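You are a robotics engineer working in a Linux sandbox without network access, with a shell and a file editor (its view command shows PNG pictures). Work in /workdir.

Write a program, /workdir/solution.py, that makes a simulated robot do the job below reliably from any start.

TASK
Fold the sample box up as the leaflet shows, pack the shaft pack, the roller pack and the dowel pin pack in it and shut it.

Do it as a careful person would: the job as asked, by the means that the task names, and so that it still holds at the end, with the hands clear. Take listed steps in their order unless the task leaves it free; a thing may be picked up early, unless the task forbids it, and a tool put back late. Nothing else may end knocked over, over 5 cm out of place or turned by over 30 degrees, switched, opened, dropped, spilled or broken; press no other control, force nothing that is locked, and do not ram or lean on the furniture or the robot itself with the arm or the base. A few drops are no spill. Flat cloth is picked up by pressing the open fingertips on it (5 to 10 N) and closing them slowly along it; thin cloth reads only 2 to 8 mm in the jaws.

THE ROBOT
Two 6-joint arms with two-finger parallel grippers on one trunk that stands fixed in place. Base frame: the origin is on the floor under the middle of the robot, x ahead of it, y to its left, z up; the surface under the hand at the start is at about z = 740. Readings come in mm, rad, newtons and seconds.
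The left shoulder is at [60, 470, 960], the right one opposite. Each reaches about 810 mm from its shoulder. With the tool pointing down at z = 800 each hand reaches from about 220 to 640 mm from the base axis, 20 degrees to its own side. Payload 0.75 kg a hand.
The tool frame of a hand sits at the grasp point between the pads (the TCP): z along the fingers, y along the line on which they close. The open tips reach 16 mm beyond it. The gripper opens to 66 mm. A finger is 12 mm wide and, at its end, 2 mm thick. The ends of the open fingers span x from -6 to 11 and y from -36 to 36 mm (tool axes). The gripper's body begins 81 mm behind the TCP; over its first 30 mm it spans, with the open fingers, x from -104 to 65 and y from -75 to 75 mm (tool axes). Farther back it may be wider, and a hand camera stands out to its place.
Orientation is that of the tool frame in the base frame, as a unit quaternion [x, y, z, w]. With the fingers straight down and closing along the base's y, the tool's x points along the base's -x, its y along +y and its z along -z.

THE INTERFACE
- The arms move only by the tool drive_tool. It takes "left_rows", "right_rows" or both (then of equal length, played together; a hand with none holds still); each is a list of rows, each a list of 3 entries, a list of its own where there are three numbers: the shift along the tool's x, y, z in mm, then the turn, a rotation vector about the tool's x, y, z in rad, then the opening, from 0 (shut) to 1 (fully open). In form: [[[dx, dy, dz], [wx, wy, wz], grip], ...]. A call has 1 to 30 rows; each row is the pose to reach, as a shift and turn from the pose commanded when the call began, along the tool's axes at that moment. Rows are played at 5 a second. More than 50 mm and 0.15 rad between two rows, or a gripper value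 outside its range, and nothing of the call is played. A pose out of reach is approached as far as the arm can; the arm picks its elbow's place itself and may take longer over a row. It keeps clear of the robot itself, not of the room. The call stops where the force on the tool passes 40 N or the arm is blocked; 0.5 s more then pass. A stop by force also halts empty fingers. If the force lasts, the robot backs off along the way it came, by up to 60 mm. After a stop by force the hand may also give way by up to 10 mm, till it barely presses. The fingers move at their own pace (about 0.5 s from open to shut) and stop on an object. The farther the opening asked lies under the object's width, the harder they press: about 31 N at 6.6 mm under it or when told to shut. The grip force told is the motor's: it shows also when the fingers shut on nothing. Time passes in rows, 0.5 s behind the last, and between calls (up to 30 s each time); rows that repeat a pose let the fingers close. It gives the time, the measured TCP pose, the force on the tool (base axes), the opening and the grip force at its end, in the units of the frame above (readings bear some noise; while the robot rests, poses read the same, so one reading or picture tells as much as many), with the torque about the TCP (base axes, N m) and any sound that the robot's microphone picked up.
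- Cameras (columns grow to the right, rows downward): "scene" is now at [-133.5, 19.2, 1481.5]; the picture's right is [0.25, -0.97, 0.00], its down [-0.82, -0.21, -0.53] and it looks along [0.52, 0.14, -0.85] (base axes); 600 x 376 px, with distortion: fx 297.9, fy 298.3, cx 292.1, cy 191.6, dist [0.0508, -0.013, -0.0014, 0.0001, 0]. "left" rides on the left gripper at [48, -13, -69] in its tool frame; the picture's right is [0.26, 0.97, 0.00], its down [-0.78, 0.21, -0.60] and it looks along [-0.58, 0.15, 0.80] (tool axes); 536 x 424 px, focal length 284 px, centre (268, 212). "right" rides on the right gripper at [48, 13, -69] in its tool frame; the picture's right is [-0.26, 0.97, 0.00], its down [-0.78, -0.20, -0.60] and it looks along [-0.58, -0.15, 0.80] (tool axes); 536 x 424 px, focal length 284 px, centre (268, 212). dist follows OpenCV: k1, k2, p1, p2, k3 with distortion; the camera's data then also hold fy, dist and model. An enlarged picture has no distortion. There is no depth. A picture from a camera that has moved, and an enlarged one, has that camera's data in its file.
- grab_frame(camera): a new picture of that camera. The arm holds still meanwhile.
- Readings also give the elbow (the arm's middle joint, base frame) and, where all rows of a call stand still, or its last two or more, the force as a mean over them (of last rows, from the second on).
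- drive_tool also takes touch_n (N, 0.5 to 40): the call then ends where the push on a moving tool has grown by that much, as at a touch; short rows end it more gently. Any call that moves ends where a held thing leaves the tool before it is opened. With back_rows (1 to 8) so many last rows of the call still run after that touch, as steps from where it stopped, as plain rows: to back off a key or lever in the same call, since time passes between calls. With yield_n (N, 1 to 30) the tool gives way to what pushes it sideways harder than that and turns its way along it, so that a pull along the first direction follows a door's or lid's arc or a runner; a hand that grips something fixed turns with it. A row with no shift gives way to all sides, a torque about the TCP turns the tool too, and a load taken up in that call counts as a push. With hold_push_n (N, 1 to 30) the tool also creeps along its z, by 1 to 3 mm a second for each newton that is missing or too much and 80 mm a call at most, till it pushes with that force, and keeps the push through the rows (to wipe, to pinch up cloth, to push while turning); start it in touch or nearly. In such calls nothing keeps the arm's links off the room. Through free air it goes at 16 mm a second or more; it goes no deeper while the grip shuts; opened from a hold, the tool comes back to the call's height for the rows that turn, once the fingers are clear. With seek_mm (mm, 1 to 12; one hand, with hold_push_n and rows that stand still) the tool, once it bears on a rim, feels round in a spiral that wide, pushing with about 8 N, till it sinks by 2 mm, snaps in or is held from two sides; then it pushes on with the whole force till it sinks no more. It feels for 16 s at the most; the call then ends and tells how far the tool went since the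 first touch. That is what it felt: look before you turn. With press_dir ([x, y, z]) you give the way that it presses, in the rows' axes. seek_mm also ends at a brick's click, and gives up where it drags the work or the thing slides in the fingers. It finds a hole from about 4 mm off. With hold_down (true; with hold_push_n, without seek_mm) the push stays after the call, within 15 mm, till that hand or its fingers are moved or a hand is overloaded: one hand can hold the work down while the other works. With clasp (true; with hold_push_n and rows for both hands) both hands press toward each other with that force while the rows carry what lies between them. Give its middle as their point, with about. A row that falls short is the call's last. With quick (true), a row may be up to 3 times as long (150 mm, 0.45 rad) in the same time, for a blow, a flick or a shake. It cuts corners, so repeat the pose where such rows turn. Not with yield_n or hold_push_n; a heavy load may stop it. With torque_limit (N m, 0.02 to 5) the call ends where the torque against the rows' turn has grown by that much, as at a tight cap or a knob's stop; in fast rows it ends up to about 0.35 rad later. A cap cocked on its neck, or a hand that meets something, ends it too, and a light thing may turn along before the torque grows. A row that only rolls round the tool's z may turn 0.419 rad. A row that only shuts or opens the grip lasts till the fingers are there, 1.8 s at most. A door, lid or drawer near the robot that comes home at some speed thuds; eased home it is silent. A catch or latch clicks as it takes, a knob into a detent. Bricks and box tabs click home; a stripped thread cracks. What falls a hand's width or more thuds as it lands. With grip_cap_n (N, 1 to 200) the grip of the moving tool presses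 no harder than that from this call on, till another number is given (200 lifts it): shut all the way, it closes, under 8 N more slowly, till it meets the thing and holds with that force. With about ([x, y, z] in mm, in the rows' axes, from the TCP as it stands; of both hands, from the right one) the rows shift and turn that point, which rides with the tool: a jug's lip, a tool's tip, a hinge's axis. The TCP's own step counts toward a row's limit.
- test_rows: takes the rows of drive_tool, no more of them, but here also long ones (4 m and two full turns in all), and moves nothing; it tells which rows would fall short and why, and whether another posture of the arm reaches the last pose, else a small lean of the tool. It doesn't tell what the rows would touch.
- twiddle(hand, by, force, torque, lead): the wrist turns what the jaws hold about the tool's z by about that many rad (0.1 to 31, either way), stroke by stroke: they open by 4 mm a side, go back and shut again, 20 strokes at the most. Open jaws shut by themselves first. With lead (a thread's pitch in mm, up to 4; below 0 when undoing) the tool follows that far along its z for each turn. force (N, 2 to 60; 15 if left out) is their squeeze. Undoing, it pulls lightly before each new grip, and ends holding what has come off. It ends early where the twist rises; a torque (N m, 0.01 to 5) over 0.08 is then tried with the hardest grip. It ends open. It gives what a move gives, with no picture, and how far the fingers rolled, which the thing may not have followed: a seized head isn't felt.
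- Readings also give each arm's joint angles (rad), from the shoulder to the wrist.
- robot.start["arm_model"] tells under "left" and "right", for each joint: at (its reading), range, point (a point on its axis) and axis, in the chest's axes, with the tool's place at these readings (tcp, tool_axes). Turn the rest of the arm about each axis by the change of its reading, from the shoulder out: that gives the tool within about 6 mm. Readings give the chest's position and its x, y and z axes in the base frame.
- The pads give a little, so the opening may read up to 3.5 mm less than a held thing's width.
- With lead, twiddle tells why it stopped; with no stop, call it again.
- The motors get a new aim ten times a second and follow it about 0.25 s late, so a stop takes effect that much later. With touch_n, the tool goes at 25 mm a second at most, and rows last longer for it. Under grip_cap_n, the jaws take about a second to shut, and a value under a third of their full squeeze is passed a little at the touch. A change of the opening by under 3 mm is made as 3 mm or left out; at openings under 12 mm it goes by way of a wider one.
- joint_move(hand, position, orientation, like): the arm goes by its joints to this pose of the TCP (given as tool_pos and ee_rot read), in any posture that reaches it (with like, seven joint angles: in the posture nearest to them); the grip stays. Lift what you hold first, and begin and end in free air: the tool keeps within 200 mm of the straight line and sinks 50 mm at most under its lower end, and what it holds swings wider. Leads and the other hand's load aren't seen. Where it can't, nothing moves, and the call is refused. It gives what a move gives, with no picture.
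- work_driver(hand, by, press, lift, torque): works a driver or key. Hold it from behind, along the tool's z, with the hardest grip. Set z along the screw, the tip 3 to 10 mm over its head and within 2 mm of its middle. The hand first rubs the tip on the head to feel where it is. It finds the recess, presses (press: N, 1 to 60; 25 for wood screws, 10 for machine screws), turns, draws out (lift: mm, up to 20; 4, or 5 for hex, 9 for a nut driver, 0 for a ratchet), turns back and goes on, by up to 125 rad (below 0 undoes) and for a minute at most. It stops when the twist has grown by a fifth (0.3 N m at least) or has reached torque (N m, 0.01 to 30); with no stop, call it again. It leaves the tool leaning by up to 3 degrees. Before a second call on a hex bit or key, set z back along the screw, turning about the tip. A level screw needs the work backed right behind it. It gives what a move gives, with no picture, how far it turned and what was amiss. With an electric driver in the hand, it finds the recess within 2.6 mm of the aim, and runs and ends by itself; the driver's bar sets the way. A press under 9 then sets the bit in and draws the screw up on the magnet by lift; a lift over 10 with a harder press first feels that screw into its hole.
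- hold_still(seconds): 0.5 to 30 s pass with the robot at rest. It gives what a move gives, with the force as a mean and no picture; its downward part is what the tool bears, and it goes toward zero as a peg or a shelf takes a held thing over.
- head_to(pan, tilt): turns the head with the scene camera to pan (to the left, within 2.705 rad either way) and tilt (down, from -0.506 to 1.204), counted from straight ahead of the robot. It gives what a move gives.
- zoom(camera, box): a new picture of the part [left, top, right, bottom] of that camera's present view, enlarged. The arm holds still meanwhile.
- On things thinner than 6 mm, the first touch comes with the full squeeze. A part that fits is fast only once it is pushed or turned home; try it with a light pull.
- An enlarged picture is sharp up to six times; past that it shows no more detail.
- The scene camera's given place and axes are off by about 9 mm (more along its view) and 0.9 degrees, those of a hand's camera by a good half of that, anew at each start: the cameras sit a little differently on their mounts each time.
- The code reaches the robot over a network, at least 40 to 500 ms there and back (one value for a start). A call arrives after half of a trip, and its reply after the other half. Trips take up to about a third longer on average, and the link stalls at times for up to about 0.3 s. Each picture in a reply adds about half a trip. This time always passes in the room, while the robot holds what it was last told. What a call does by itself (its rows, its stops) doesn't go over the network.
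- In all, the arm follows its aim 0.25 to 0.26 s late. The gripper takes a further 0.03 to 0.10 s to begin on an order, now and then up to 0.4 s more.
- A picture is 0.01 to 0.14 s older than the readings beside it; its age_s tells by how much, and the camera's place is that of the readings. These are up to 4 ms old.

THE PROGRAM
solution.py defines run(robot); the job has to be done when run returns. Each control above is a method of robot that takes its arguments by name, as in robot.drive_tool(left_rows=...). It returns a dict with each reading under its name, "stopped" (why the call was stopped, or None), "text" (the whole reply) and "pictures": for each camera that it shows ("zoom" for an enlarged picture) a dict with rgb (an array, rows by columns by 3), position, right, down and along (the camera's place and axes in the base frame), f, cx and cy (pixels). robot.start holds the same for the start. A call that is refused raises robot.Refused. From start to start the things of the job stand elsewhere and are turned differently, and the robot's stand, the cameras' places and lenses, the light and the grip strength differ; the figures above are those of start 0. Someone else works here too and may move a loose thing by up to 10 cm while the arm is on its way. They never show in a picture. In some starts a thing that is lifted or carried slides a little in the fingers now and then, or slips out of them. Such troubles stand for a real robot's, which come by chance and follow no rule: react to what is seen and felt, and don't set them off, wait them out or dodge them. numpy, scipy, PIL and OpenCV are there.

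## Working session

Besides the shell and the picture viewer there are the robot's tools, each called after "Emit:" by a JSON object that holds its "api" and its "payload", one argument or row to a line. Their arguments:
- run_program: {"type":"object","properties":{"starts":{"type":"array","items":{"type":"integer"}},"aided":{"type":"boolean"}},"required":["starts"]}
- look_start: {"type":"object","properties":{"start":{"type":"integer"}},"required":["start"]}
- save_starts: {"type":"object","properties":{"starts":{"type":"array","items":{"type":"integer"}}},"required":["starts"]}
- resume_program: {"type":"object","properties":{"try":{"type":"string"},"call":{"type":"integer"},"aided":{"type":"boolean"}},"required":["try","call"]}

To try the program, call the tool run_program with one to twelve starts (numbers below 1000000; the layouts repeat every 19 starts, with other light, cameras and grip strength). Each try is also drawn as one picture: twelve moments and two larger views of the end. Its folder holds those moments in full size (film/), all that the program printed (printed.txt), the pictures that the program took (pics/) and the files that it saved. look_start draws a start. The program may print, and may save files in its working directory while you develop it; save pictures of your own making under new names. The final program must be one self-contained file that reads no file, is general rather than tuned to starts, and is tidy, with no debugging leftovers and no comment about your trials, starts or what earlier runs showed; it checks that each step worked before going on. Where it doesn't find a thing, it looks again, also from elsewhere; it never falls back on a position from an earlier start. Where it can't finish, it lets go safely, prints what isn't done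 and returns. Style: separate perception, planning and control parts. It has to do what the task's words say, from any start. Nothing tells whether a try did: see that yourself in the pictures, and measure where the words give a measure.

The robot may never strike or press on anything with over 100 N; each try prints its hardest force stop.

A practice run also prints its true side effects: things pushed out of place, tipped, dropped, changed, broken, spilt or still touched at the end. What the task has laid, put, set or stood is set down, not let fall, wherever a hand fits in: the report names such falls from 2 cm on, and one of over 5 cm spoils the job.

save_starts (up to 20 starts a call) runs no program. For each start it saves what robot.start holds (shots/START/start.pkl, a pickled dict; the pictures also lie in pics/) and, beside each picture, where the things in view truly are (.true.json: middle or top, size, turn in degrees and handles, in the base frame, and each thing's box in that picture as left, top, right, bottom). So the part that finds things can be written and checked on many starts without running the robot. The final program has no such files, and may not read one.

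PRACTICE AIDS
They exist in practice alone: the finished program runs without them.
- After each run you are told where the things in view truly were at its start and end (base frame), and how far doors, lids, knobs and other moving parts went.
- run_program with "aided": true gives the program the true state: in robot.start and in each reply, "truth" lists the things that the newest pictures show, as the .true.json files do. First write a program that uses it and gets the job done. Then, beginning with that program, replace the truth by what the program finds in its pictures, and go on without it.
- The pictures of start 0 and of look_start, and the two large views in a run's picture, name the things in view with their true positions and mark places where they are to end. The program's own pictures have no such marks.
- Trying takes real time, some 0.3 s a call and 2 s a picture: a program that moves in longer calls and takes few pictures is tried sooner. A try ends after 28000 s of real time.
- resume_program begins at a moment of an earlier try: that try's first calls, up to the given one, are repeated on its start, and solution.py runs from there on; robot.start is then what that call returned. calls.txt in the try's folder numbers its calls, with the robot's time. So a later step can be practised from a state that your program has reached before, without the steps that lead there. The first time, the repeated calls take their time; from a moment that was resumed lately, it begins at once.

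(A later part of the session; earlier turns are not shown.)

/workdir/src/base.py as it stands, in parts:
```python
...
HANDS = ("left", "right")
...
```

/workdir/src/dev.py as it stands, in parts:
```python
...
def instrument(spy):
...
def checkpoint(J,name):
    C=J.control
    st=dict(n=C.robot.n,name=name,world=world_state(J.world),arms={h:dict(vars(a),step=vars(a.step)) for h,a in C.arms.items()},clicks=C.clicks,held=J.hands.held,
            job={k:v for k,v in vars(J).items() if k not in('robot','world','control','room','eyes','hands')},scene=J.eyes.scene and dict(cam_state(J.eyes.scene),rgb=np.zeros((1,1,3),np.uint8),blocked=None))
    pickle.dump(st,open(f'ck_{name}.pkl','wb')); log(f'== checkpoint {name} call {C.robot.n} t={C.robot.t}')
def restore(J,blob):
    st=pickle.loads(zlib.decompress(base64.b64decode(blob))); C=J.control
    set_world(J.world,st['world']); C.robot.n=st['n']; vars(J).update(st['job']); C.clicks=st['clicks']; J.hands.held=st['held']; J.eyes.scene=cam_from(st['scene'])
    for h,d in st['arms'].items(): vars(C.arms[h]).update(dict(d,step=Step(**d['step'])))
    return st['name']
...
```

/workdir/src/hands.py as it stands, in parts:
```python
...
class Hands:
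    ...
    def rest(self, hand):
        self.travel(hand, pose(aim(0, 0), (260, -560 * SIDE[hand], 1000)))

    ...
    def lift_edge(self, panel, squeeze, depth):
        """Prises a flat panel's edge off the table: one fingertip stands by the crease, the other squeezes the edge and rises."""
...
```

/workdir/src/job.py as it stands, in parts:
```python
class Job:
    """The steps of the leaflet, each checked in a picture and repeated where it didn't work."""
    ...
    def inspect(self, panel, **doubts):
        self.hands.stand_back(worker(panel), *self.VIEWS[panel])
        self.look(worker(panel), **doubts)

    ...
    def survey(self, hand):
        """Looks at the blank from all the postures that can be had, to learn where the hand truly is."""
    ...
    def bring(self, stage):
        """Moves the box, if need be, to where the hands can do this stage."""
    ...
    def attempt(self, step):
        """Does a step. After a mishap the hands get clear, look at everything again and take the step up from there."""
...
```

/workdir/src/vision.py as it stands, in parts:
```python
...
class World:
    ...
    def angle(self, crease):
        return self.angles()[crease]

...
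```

View /workdir/m.png

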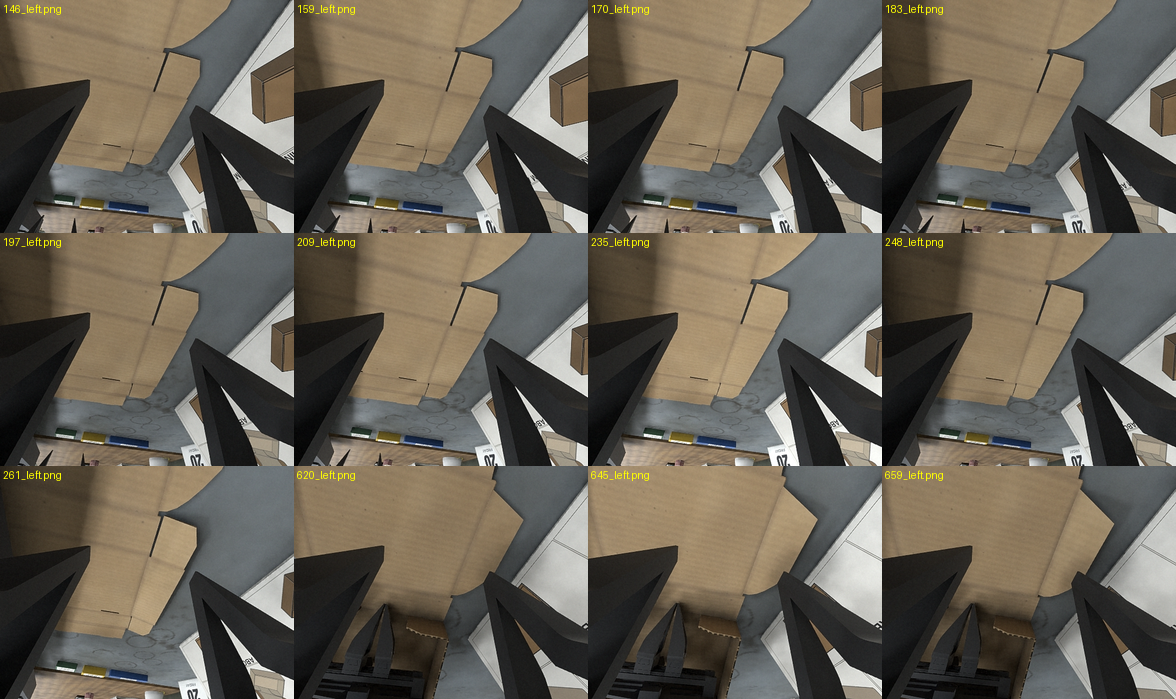

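```bash
cd /workdir && cat lifts.py liftstat.py; python3 lifts.py '.' 063 064 065 > /tmp/l.txt; python3 liftstat.py; grep -E 'sideR' /tmp/l.txt | cut -c1-220
```

```text
import glob,re,sys
for f in sorted(sum([glob.glob(f'/workdir/runs/{a}*/log.txt') for a in sys.argv[2:]],[])):
    t=open(f).read()
    for m in re.finditer(r'> lift_edge (\w+) (\d+).*?\n  #\d+ t=.*?\n',t,re.S):
        if not re.match(sys.argv[1],m[1]): continue
        L=[re.search(r'tip=\[(.*?)\] d=\[(.*?)\] f=\[(.*?)\] w=(\S+) F=(\d+) g=(\S+)',l) for l in m[0].splitlines() if 'lift_edge:' in l]
        a=re.search(m[1]+r'=(-?\d+)\S*?(?:/(-?\d+))?\s',m[0].splitlines()[-1]+' ')
        s,e=L[-4],L[-3]; z=lambda k,i:' '.join(k[i].split())
        print(f[14:-8].replace('_start','/'),m[1],m[2],f"[{z(s,1)}] w{s[4]} g{s[6]} -> d[{z(e,2)}] f[{z(e,3)}] w{e[4]} g{e[6]} =",a and (a[2] or a[1]),'STOP' if 'EXTRA' in m[0] else '')
import re,collections
S=collections.defaultdict(list); prev={}
for l in open('/tmp/l.txt'):
    p=l.split(); key=(p[0],p[1]); r=l.split('=')[1].split()[0]; r=0 if r=='None' else int(r)
    g=float(re.findall(r' g([\d.]+)',l)[-1])
    if prev.get(key,0)<5: S[p[1],p[2]].append(f"{r}{'' if g>3 else 'x'}")
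    prev[key]=r
for k in sorted(S): print(k,*S[k])
('flap', '14') 19 18 14x 18 19 19 20 18 20 18 18 18 19 18 19 19
('inner', '14') 13 13 14 14 13 14 13 14 14 14 14 14 14x 14 12 14
('sideL', '14') 16 16 19x 18 13 10x 13x 11x 19 17 19 7x 17 19 14 17
('sideR', '11') 1x 17 13 14
('sideR', '12') 10x 14 5x 17 13 13 -1x 14 5x 3x 8x 0x 12x 15 16 15 3x
('wingL', '13') 19 18x
('wingL', '14') 20 20 18 0x 21 20 21 17 21 20x 21 20 21 21 21 0x
('wingR', '11') 20 22 22 -1x
('wingR', '12') 20 20 -1x 2x 22 21 20 18 21 20x 1x 20 21 -2x 20 22 19
063/28 sideR 12 [116.2 35.7 2.9] w62.4 g10.0 -> d[-8.4 0.2 -4.7] f[0.5 -2.4 -24.9] w43.2 g0.1 = 10 
063/28 sideR 11 [115.2 35.1 3.] w59.2 g9.3 -> d[-4.4 0.9 -2.2] f[-6.2 1.1 -22.8] w48.8 g8.5 = 21 
063/32 sideR 12 [117.7 34.8 2.3] w61.5 g9.9 -> d[-4.8 0.3 -2.5] f[-5.3 0.6 -23.4] w51.7 g8.4 = 14 
063/39 sideR 12 [114.2 34.7 2.] w58.9 g10.9 -> d[-6.4 0.8 -4.3] f[-2.2 -1.3 -23.] w43.7 g0.1 = 5 
063/39 sideR 11 [115.6 35.1 2.6] w57.5 g9.7 -> d[-3.4 0.8 -1.8] f[-3.9 -0.3 -25.6] w50.0 g9.7 = 18 
063/43 sideR 12 [116.9 35.9 2.2] w63.6 g10.0 -> d[-4.2 0.5 -2.6] f[-4.9 0.4 -21.7] w50.2 g9.0 = 17 
063/46 sideR 12 [114.5 36.9 2.3] w62.2 g9.0 -> d[-6. 1.8 -3.1] f[-3.2 -0.8 -23.3] w49.8 g9.5 = 13 
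063/54 sideR 12 [117.9 35.1 2.1] w61.8 g10.4 -> d[-6.1 1.3 -3.6] f[2. -3.1 -28.6] w49.1 g10.6 = 13 
063/55 sideR 12 [117.8 35.3 2.2] w61.9 g12.6 -> d[-7.1 0.5 -4.7] f[-4.4 0.5 -19.7] w44.8 g0.0 = -1 
063/55 sideR 11 [117.5 36.3 2.4] w59.7 g10.3 -> d[-7.6 0.8 -5.6] f[-2.1 -0.8 -22.5] w40.3 g0.1 = 1 
063/55 sideR 12 [116.4 35.3 2.3] w60.0 g12.9 -> d[-4.5 1.2 -2.2] f[-3.6 -0.6 -23.1] w50.2 g12.3 = 14 
063/55 sideR 10 [115.3 35.4 2.4] w58.5 g8.9 -> d[-3.2 -0.1 -1.] f[-5.8 1.5 -20.3] w52.4 g8.7 = 22 
063/56 sideR 12 [117. 37.2 1.7] w63.4 g10.9 -> d[-9.2 0.4 -6.5] f[-0.4 -1.5 -19.4] w43.2 g0.1 = 5 
063/56 sideR 11 [116.4 36.1 2.] w61.9 g10.2 -> d[-4.6 1.5 -3.6] f[-5.4 0.6 -15.] w49.7 g9.7 = 14 
064/28 sideR 12 [114.9 33.9 2.9] w59.6 g9.7 -> d[-8.4 0. -4.7] f[-0.5 -1.8 -23.5] w40.8 g0.1 = 3 
064/28 sideR 11 [114.8 35.8 2.7] w59.6 g9.3 -> d[-4.4 1.1 -1.8] f[-4.8 0. -23.4] w49.6 g9.8 = 17 
064/32 sideR 12 [117.5 34.7 2.2] w61.2 g9.7 -> d[-9.6 -0.1 -5.7] f[7.5 -4.8 -31.1] w42.5 g0.1 = 8 
064/32 sideR 11 [117.1 35.1 2.2] w60.5 g9.0 -> d[-6.2 0.7 -2.7] f[-1.2 -1.4 -26.3] w49.6 g8.0 = 21 
064/43 sideR 12 [117.3 36.1 2.] w62.6 g9.8 -> d[-8.5 -1.4 -4.9] f[-5.3 2. -19.6] w43.6 g0.0 = 0 
064/43 sideR 11 [117.7 35.8 2.6] w61.2 g10.1 -> d[-3.4 -0.8 -1.1] f[-3.8 -0.4 -22.6] w54.0 g9.4 = 13 
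064/54 sideR 12 [118.5 36. 2.2] w61.8 g11.2 -> d[-9.5 0.2 -5.9] f[3.9 -3.2 -29.6] w43.2 g0.0 = 12 
064/54 sideR 11 [116.4 35.3 1.9] w59.4 g9.1 -> d[-6.9 0.7 -3.6] f[0.8 -2.2 -27.6] w48.6 g9.1 = 23 
065/28 sideR 12 [114.4 33.3 2.7] w59.2 g10.0 -> d[-5.2 1.3 -1.6] f[-4.1 -0.2 -23.8] w50.0 g8.3 = 15 
065/43 sideR 12 [117.8 37.2 2.] w61.6 g13.1 -> d[-4.1 0.5 -2.3] f[-7.3 2.3 -20.] w49.8 g13.3 = 16 
065/46 sideR 12 [116.4 36.3 2.3] w62.3 g9.8 -> d[-5.1 1.3 -2.4] f[-4. -0.3 -23.7] w51.4 g6.5 = 15 
065/50 sideR 12 [115.6 34.9 2.] w61.9 g12.8 -> d[-7.4 -0.4 -5.5] f[-3. -0.3 -22.4] w43.0 g0.0 = 3 
065/50 sideR 11 [113.6 34.3 2.] w59.1 g10.2 -> d[-4.4 -0.2 -2.2] f[-1.2 -1.5 -26.8] w49.9 g10.2 = 14 
```

```bash
cd /workdir && cat > exp_lift3.py <<'EOF'
def run(robot):
    global LIFT_PUSH
    spy=Spy(robot); instrument(spy); J=Job(spy); W=J.world
    try:
        if RESUME: restore(J,RESUME)
        else:
            J.attempt(J.look_round); J.attempt(J.park_packs); J.bring("sideR")
            for hand, other in (HANDS, HANDS[::-1]):
                if len(J.unsurveyed[hand]) > 1: J.hands.rest(other); J.survey(hand)
            checkpoint(J,'prelift')
        for LIFT_PUSH,cap,depth in TRIALS:
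            if W.angle('sideR')<4:
                log('TRIAL',LIFT_PUSH,cap,depth); J.hands.lift_edge('sideR',cap,depth); J.inspect('sideR')
    except Exception: log(traceback.format_exc())
TRIALS=[(5,12,4.4),(9,12,4.4),(9,14,4.4),(12,14,4.4),(9,14,5.6)]
EOF
./mk exp_lift3.py
```

```text
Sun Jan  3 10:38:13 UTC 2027
```

Emit:
{"api": "run_program", "payload": {
  "starts": [62],
  "aided": true
}}

```text
start 62: the program ran to its end; ended at 245 s after 148 calls; force stops 0; side effects: none; picture: runs/067_start62/film.png
truly, at the start (base frame, mm): sample box middle [344.0, 237.0, 741.0], turned 10.0 degrees; shaft pack middle [411.0, -79.0, 752.0], turned -54.0 degrees; sample box inside top [343.0, 239.0, 743.0], turned 10.0 degrees; roller pack middle [259.0, -85.0, 754.0], turned -133.0 degrees; dowel pin pack middle [251.0, -273.0, 750.0], turned -162.0 degrees; sample box front wall middle [362.0, 130.0, 741.0], turned to -0.0 degrees (shut 90.0, open 0.0); sample box back wall middle [325.0, 344.0, 741.0], turned to -0.0 degrees (shut 90.0, open 0.0); sample box left side middle [222.0, 216.0, 741.0], turned to 0.0 degrees (shut 90.0, open 0.0); sample box right side middle [465.0, 258.0, 741.0], turned to 0.0 degrees (shut 90.0, open 0.0); sample box wall top middle [367.0, 101.0, 741.0], turned to -0.0 degrees (shut 90.0, open 0.0); sample box left front ear middle [240.0, 110.0, 741.0], turned to -0.0 degrees (shut 90.0, open 0.0); sample box inner wall middle [372.0, 72.0, 741.0], turned to -0.0 degrees (shut 90.0, open 0.0); sample box right front ear middle [483.0, 152.0, 741.0], turned to -0.0 degrees (shut 90.0, open 0.0); sample box left back ear middle [204.0, 322.0, 741.0], turned to 0.0 degrees (shut 90.0, open 0.0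); leaflet middle [606.0, 296.0, 873.0], turned -83.0 degrees; sample box right back ear middle [447.0, 364.0, 741.0], turned to 0.0 degrees (shut 90.0, open 0.0)
truly, at the end (base frame, mm): sample box middle [308.0, 210.0, 742.0], turned 5.0 degrees; shaft pack middle [523.0, -271.0, 752.0], turned -180.0 degrees; sample box inside top [308.0, 212.0, 743.0], turned 5.0 degrees; roller pack middle [379.0, -274.0, 754.0], turned -180.0 degrees; dowel pin pack middle [277.0, -282.0, 750.0], turned -179.0 degrees; sample box right back ear middle [419.0, 328.0, 748.0], turned to 0.1 degrees (shut 90.0, open 0.0); sample box right lid wing middle [400.0, 434.0, 742.0], turned to 0.0 degrees (shut 90.0, open 0.0); sample box inner wall middle [323.0, 43.0, 742.0], turned to 0.1 degrees (shut 90.0, open 0.0); sample box back wall middle [298.0, 318.0, 741.0], turned to -0.0 degrees (shut 90.0, open 0.0); sample box lid middle [288.0, 420.0, 741.0], turned to -0.0 degrees (shut 90.0, open 0.0); sample box wall top middle [321.0, 72.0, 742.0], turned to -0.0 degrees (shut 90.0, open 0.0); sample box front wall middle [318.0, 102.0, 742.0], turned to 0.2 degrees (shut 90.0, open 0.0); sample box right side middle [430.0, 221.0, 748.0], turned to 13.7 degrees (shut 90.0, open 0.0); sample box left front ear middle [195.0, 91.0, 742.0], turned to 0.0 degrees (shut 90.0, open 0.0); sample box lid flap middle [279.0, 518.0, 742.0], turned to 0.0 degrees (shut 90.0, open 0.0); sample box right front ear middle [440.0, 114.0, 748.0], turned to 0.0 degrees (shut 90.0, open 0.0)
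truly, parts that move: sample box front wall turns from 90 (shut) to 0 (open) degrees: -0 at the start, -0 to 0.2 on the way, 0.2 at the end; sample box back wall turns from 90 (shut) to 0 (open) degrees: -0 at the start, -0 to -0 on the way, -0 at the end; sample box left side turns from 90 (shut) to 0 (open) degrees: 0 at the start, 0 to 0 on the way, 0 at the end; sample box right side turns from 90 (shut) to 0 (open) degrees: 0 at the start, 0 to 37.9 on the way, 13.7 at the end; sample box wall top turns from 90 (shut) to 0 (open) degrees: -0 at the start, -0.1 to -0 on the way, -0 at the end; sample box left front ear turns from 90 (shut) to 0 (open) degrees: -0 at the start, -0 to -0 on the way, 0 at the end; sample box inner wall turns from 90 (shut) to 0 (open) degrees: -0 at the start, -0 to 0.1 on the way, 0.1 at the end; sample box right front ear turns from 90 (shut) to 0 (open) degrees: -0 at the start, -0 to -0 on the way, 0 at the end
```

```bash
cd /workdir && ./lg 67 62 'checkpoint prelift' 60 | cut -c1-170
```

```text
== checkpoint prelift call 125 t=200.3
TRIAL 5 12 4.4
> lift_edge sideR 12 4.4 #125 t=200
 #137 t=223 run left s=0.89 n=122 z=10 [328.9 207.9 4.4] err=[ 5.9 -3.1 -0.6]
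TRIAL 9 12 4.4
> lift_edge sideR 12 4.4 #137 t=223
 #148 t=244 run left s=0.89 n=118 z=24 [316. 206.5 4.8] err=[ 8. -3.5 -0.2]
```

```bash
cd /workdir && ./seg 67 62 124 148 | cut -c1-170
```

```text
 #124 t=200 2150 scene s=0.95 n=205 z=1 [334.7 207.1 3.6] err=[3.7 -4.9 -0.4]
 #125 t=200 2151 right s=0.86 n=126 z=1 [335.1 206.9 3.6] err=[4.1 -5.1 -0.4]
== checkpoint prelift call 125 t=200.3
TRIAL 5 12 4.4
> lift_edge sideR 12 4.4 #125 t=200
 .127 1767 l tip=[118.3 34.5 16.1] d=[-1.7 -0.5 1.7] f=[1.3 -0.4 -1.8] w=66.0 F=4 g=0.0
 .128 1767 l tip=[117. 38.6 13.9] d=[-3. 3.6 -0.5] f=[3. -1.8 -2.5] w=66.0 F=5 g=0.1
 .129 1767 l tip=[113.9 39.6 10.8] d=[-6.1 4.6 -3.6] f=[2.1 -1.4 -2.4] w=66.0 F=8 g=0.2
 .130 1767 l tip=[119.8 35.3 10.5] d=[-0.2 0.3 -3.9] f=[3. -2.1 -3.9] w=66.0 F=9 g=0.0
 .131 1768 l tip=[117.6 34.9 0.8] d=[-2.4 -0.1 -1.6] f=[-0.8 0.8 -11.1] w=66.0 F=20 g=0.1
 .132 1771 l tip=[116.7 35.2 2.3] d=[-0.5 0.6 -0.2] f=[-6.2 0.8 -23.9] w=64.3 F=35 g=12.1
 .133 1774 l tip=[100.9 33.3 17.3] d=[-8.3 -1.7 -4.8] f=[0.1 -2.1 -20.4] w=44.5 F=21 g=0.0
 .134 1776 l tip=[108.7 36.2 24.] d=[-0.6 1.2 -1.1] f=[-1.3 0.7 2.5] w=48.5 F=7 g=0.0
 .135 1777 l tip=[92.8 36.4 122.8] d=[-1.7 1.4 0.4] f=[-0.6 0.2 1.8] w=65.5 F=6 g=0.1
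 #137 t=223 2486 left s=0.89 n=122 z=10 [328.9 207.9 4.4] err=[5.9 -3.1 -0.6]
TRIAL 9 12 4.4
> lift_edge sideR 12 4.4 #137 t=223
 .139 1767 l tip=[117.6 36.4 16.9] d=[-2.4 1.4 2.4] f=[1.9 -1.4 -2.9] w=65.5 F=3 g=0.0
 .140 1767 l tip=[115.4 38.2 13.3] d=[-4.6 3.2 -1.1] f=[1.4 -1.1 0.1] w=65.5 F=8 g=0.1
 .141 1767 l tip=[120. 34.8 14.3] d=[0. -0.2 -0.2] f=[1.8 -1.4 -1.7] w=65.5 F=8 g=0.0
 .142 1768 l tip=[119.8 35.4 2.1] d=[-0.2 0.4 -0.3] f=[-1.3 0.8 -12.4] w=65.3 F=18 g=0.0
 .143 1771 l tip=[117.3 35.7 2.4] d=[-1.1 0.3 -0.1] f=[-9.2 0.2 -24.8] w=60.7 F=37 g=10.6
 .144 1774 l tip=[102.6 32.8 19.5] d=[-7.8 -2.8 -1.7] f=[-4.1 -1.7 -23.6] w=50.3 F=29 g=11.3
 .145 1776 l tip=[109.3 36.6 23.6] d=[-1.2 0.9 -0.7] f=[-0.8 0.7 0.2] w=54.3 F=6 g=0.0
 .146 1777 l tip=[95.2 37.2 120.6] d=[-0.6 1.6 -0.9] f=[-0.8 0.2 1.9] w=66.0 F=5 g=0.2
 #148 t=244 2486 left s=0.89 n=118 z=24 [316. 206.5 4.8] err=[8. -3.5 -0.2]
```

```bash
cd /workdir && sed -i 's/^TRIALS=.*/TRIALS=[(9,12,4.4),(9,12,5.6),(12,12,4.4),(9,14,4.4)]/' exp_lift3.py && ./mk exp_lift3.py 67 prelift
```

```text
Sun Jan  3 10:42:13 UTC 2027
resume runs/067_start62 call 125
```

Emit:
{"api": "resume_program", "payload": {
  "try": "067_start62",
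  "call": 125,
  "aided": true
}}

```text
start 62: the program ran to its end; ended at 225 s after 12 calls; force stops 0; side effects: none; picture: runs/068_start62/film.png
truly, at the start (base frame, mm): sample box middle [344.0, 237.0, 741.0], turned 10.0 degrees; shaft pack middle [411.0, -79.0, 752.0], turned -54.0 degrees; sample box inside top [343.0, 239.0, 743.0], turned 10.0 degrees; roller pack middle [259.0, -85.0, 754.0], turned -133.0 degrees; dowel pin pack middle [251.0, -273.0, 750.0], turned -162.0 degrees; sample box front wall middle [362.0, 130.0, 741.0], turned to -0.0 degrees (shut 90.0, open 0.0); sample box back wall middle [325.0, 344.0, 741.0], turned to -0.0 degrees (shut 90.0, open 0.0); sample box left side middle [222.0, 216.0, 741.0], turned to 0.0 degrees (shut 90.0, open 0.0); sample box right side middle [465.0, 258.0, 741.0], turned to 0.0 degrees (shut 90.0, open 0.0); sample box wall top middle [367.0, 101.0, 741.0], turned to -0.0 degrees (shut 90.0, open 0.0); sample box left front ear middle [240.0, 110.0, 741.0], turned to -0.0 degrees (shut 90.0, open 0.0); sample box inner wall middle [372.0, 72.0, 741.0], turned to -0.0 degrees (shut 90.0, open 0.0); sample box right front ear middle [483.0, 152.0, 741.0], turned to -0.0 degrees (shut 90.0, open 0.0); sample box left back ear middle [204.0, 322.0, 741.0], turned to 0.0 degrees (shut 90.0, open 0.0); leaflet middle [606.0, 296.0, 873.0], turned -83.0 degrees; sample box right back ear middle [447.0, 364.0, 741.0], turned to 0.0 degrees (shut 90.0, open 0.0)
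truly, at the end (base frame, mm): sample box middle [314.0, 211.0, 742.0], turned 4.0 degrees; shaft pack middle [523.0, -271.0, 752.0], turned -180.0 degrees; sample box inside top [314.0, 213.0, 743.0], turned 4.0 degrees; roller pack middle [379.0, -274.0, 754.0], turned -180.0 degrees; dowel pin pack middle [277.0, -282.0, 750.0], turned -179.0 degrees; sample box right back ear middle [428.0, 327.0, 748.0], turned to 0.1 degrees (shut 90.0, open 0.0); sample box right lid wing middle [412.0, 433.0, 742.0], turned to 0.0 degrees (shut 90.0, open 0.0); sample box inner wall middle [325.0, 44.0, 742.0], turned to 0.1 degrees (shut 90.0, open 0.0); sample box back wall middle [307.0, 319.0, 742.0], turned to 0.0 degrees (shut 90.0, open 0.0); sample box lid middle [300.0, 422.0, 742.0], turned to -0.0 degrees (shut 90.0, open 0.0); sample box wall top middle [323.0, 73.0, 742.0], turned to -0.0 degrees (shut 90.0, open 0.0); sample box front wall middle [321.0, 103.0, 742.0], turned to 0.2 degrees (shut 90.0, open 0.0); sample box right side middle [436.0, 219.0, 748.0], turned to 15.2 degrees (shut 90.0, open 0.0); sample box left front ear middle [198.0, 96.0, 742.0], turned to 0.0 degrees (shut 90.0, open 0.0); sample box lid flap middle [293.0, 520.0, 742.0], turned to 0.0 degrees (shut 90.0, open 0.0); leaflet middle [606.0, 296.0, 873.0], turned -83.0 degrees
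truly, parts that move: sample box front wall turns from 90 (shut) to 0 (open) degrees: -0 at the start, -0 to 0.2 on the way, 0.2 at the end; sample box back wall turns from 90 (shut) to 0 (open) degrees: -0 at the start, -0 to -0 on the way, 0 at the end; sample box left side turns from 90 (shut) to 0 (open) degrees: 0 at the start, 0 to 0 on the way, 0 at the end; sample box right side turns from 90 (shut) to 0 (open) degrees: 0 at the start, 0 to 38 on the way, 15.2 at the end; sample box wall top turns from 90 (shut) to 0 (open) degrees: -0 at the start, -0.1 to -0 on the way, -0 at the end; sample box left front ear turns from 90 (shut) to 0 (open) degrees: -0 at the start, -0 to -0 on the way, 0 at the end; sample box inner wall turns from 90 (shut) to 0 (open) degrees: -0 at the start, -0 to 0.1 on the way, 0.1 at the end; sample box right front ear turns from 90 (shut) to 0 (open) degrees: -0 at the start, -0 to -0 on the way, 0 at the end
```

```bash
cd /workdir && grep -E 'TRIAL|:177[14] |^  #|EXTRA' runs/068*/log.txt | sed -E 's/ +/ /g' | cut -c1-150
```

```text
TRIAL 9 12 4.4
 .132 lift_edge:1771 l tip=[116.6 35.4 2.6] d=[-1. 0.3 0.2] f=[ -9.7 0.6 -24.1] w=63.1 F=35 g=11.1
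 .133 lift_edge:1774 l tip=[102.1 32.3 19.5] d=[-7.2 -2.9 -2.4] f=[ -5.9 -0.3 -24.9] w=50.8 F=25 g=9.2
 #137 t=224 run:2486 left s=0.89 n=118 z=28 [321.4 207.7 3.3] err=[ 7.4 -3.3 -0.7] sideR=12/15
```

```bash
cd /workdir && wc -l src/*.py && cat mk final
```

```text
   173 src/base.py
   195 src/control.py
   147 src/dev.py
   110 src/eyes.py
   372 src/hands.py
   320 src/job.py
    14 src/main.py
   110 src/model.py
   314 src/plan.py
   243 src/room.py
   157 src/survey.py
   331 src/vision.py
  2486 total
#!/usr/bin/env python3
"""mk exp.py [run-number stage]: builds solution.py (with a checkpoint embedded for resume_program)"""
import sys,glob,base64,zlib,pickle,subprocess,os
os.chdir('/workdir')
blob=None
if len(sys.argv)>2:
    f=glob.glob(f'runs/{int(sys.argv[2]):03d}_*/ck_{sys.argv[3]}.pkl'); f=[x for x in f if len(sys.argv)<5 or f'start{sys.argv[4]}/' in x][0]
    raw=open(f,'rb').read(); blob=base64.b64encode(zlib.compress(raw)).decode(); print('resume',os.path.dirname(f),'call',pickle.loads(raw)['n'])
parts=['base','model','vision','survey','eyes','control','plan','room','hands','job','dev']
src=''.join(open(f'src/{p}.py').read() for p in parts if os.path.exists(f'src/{p}.py'))+f'RESUME={blob!r}\n'+open(sys.argv[1]).read()
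open('solution.py','w').write(src); compile(src,'solution.py','exec'); subprocess.run('date')
#!/usr/bin/env python3
"""builds the final solution.py"""
import os,ast,re,subprocess
os.chdir('/workdir')
DOC='''"""Folds the sample box up as its leaflet shows, packs the three packs in it and shuts it.

Basics:      poses, the arms' kinematics and the shape of the blank.
Perception:  fits the box and the packs to the pictures and learns the arms' and cameras' errors on the way.
Planning:    the hands' paths for each fold, and where the box and the packs have to lie for them.
Control:     drives the arms along those paths, does the steps in their order and checks each one.

Lengths are in mm, forces in N, joint angles in rad and other angles in degrees.
"""
'''
def src(p): return open(f'src/{p}.py').read().strip('\n')+'\n'
def part(t): return '\n\n# '+'='*118+f'\n# {t}\n# '+'='*118+'\n'
def sec(t,p): return f'\n\n# ---- {t} ----\n\n'+p
base=src('base'); i=base.index('TABLE =');j=base.index('SHOULDER =')
out=DOC+base[:i].rstrip('\n')+'\n'
for title,secs in (('BASICS',[('Poses',base[i:j].rstrip('\n')+'\n'),('The arms and hands',base[j:]),('The blank',src('model'))]),
                   ('PERCEPTION',[('Following the box',src('vision')),('Finding things on the table',src('survey')),('Taking pictures',src('eyes'))]),
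                   ('PLANNING',[('Paths of the hands',src('plan')),('Places for the hands, the box and the packs',src('room'))]),
                   ('CONTROL',[('Driving the arms',src('control')),('Skills',src('hands')),('The job',src('job')+'\n\n'+src('main'))])):
    out+=part(title)+''.join(sec(*s) for s in secs)[1:]
open('solution.py','w').write(out); tree=ast.parse(out)
words=re.findall(r'[A-Za-z_]\w*',out)
from collections import Counter
c=Counter(words)
names={n.name for n in ast.walk(tree) if isinstance(n,(ast.FunctionDef,ast.ClassDef))}|{n.id for n in ast.walk(tree) if isinstance(n,ast.Name)}|{n.attr for n in ast.walk(tree) if isinstance(n,ast.Attribute) and isinstance(n.ctx,ast.Store)}
import builtins
print('used once:',[n for n in names if c[n]==1 and not hasattr(builtins,n)])
for f in ast.walk(tree):
    if isinstance(f,ast.FunctionDef):
        st={n.id for n in ast.walk(f) if isinstance(n,ast.Name) and isinstance(n.ctx,ast.Store)}|{a.arg for a in f.args.args}
        ld={n.id for n in ast.walk(f) if isinstance(n,ast.Name) and isinstance(n.ctx,ast.Load)}
        if st-ld-{'_','self'}: print('unused in',f.name,st-ld-{'_','self'})
exec(compile(out,'solution.py','exec'),{})
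print(len(out.splitlines()),'lines, longest',max(map(len,out.splitlines()))); subprocess.run('date')
```

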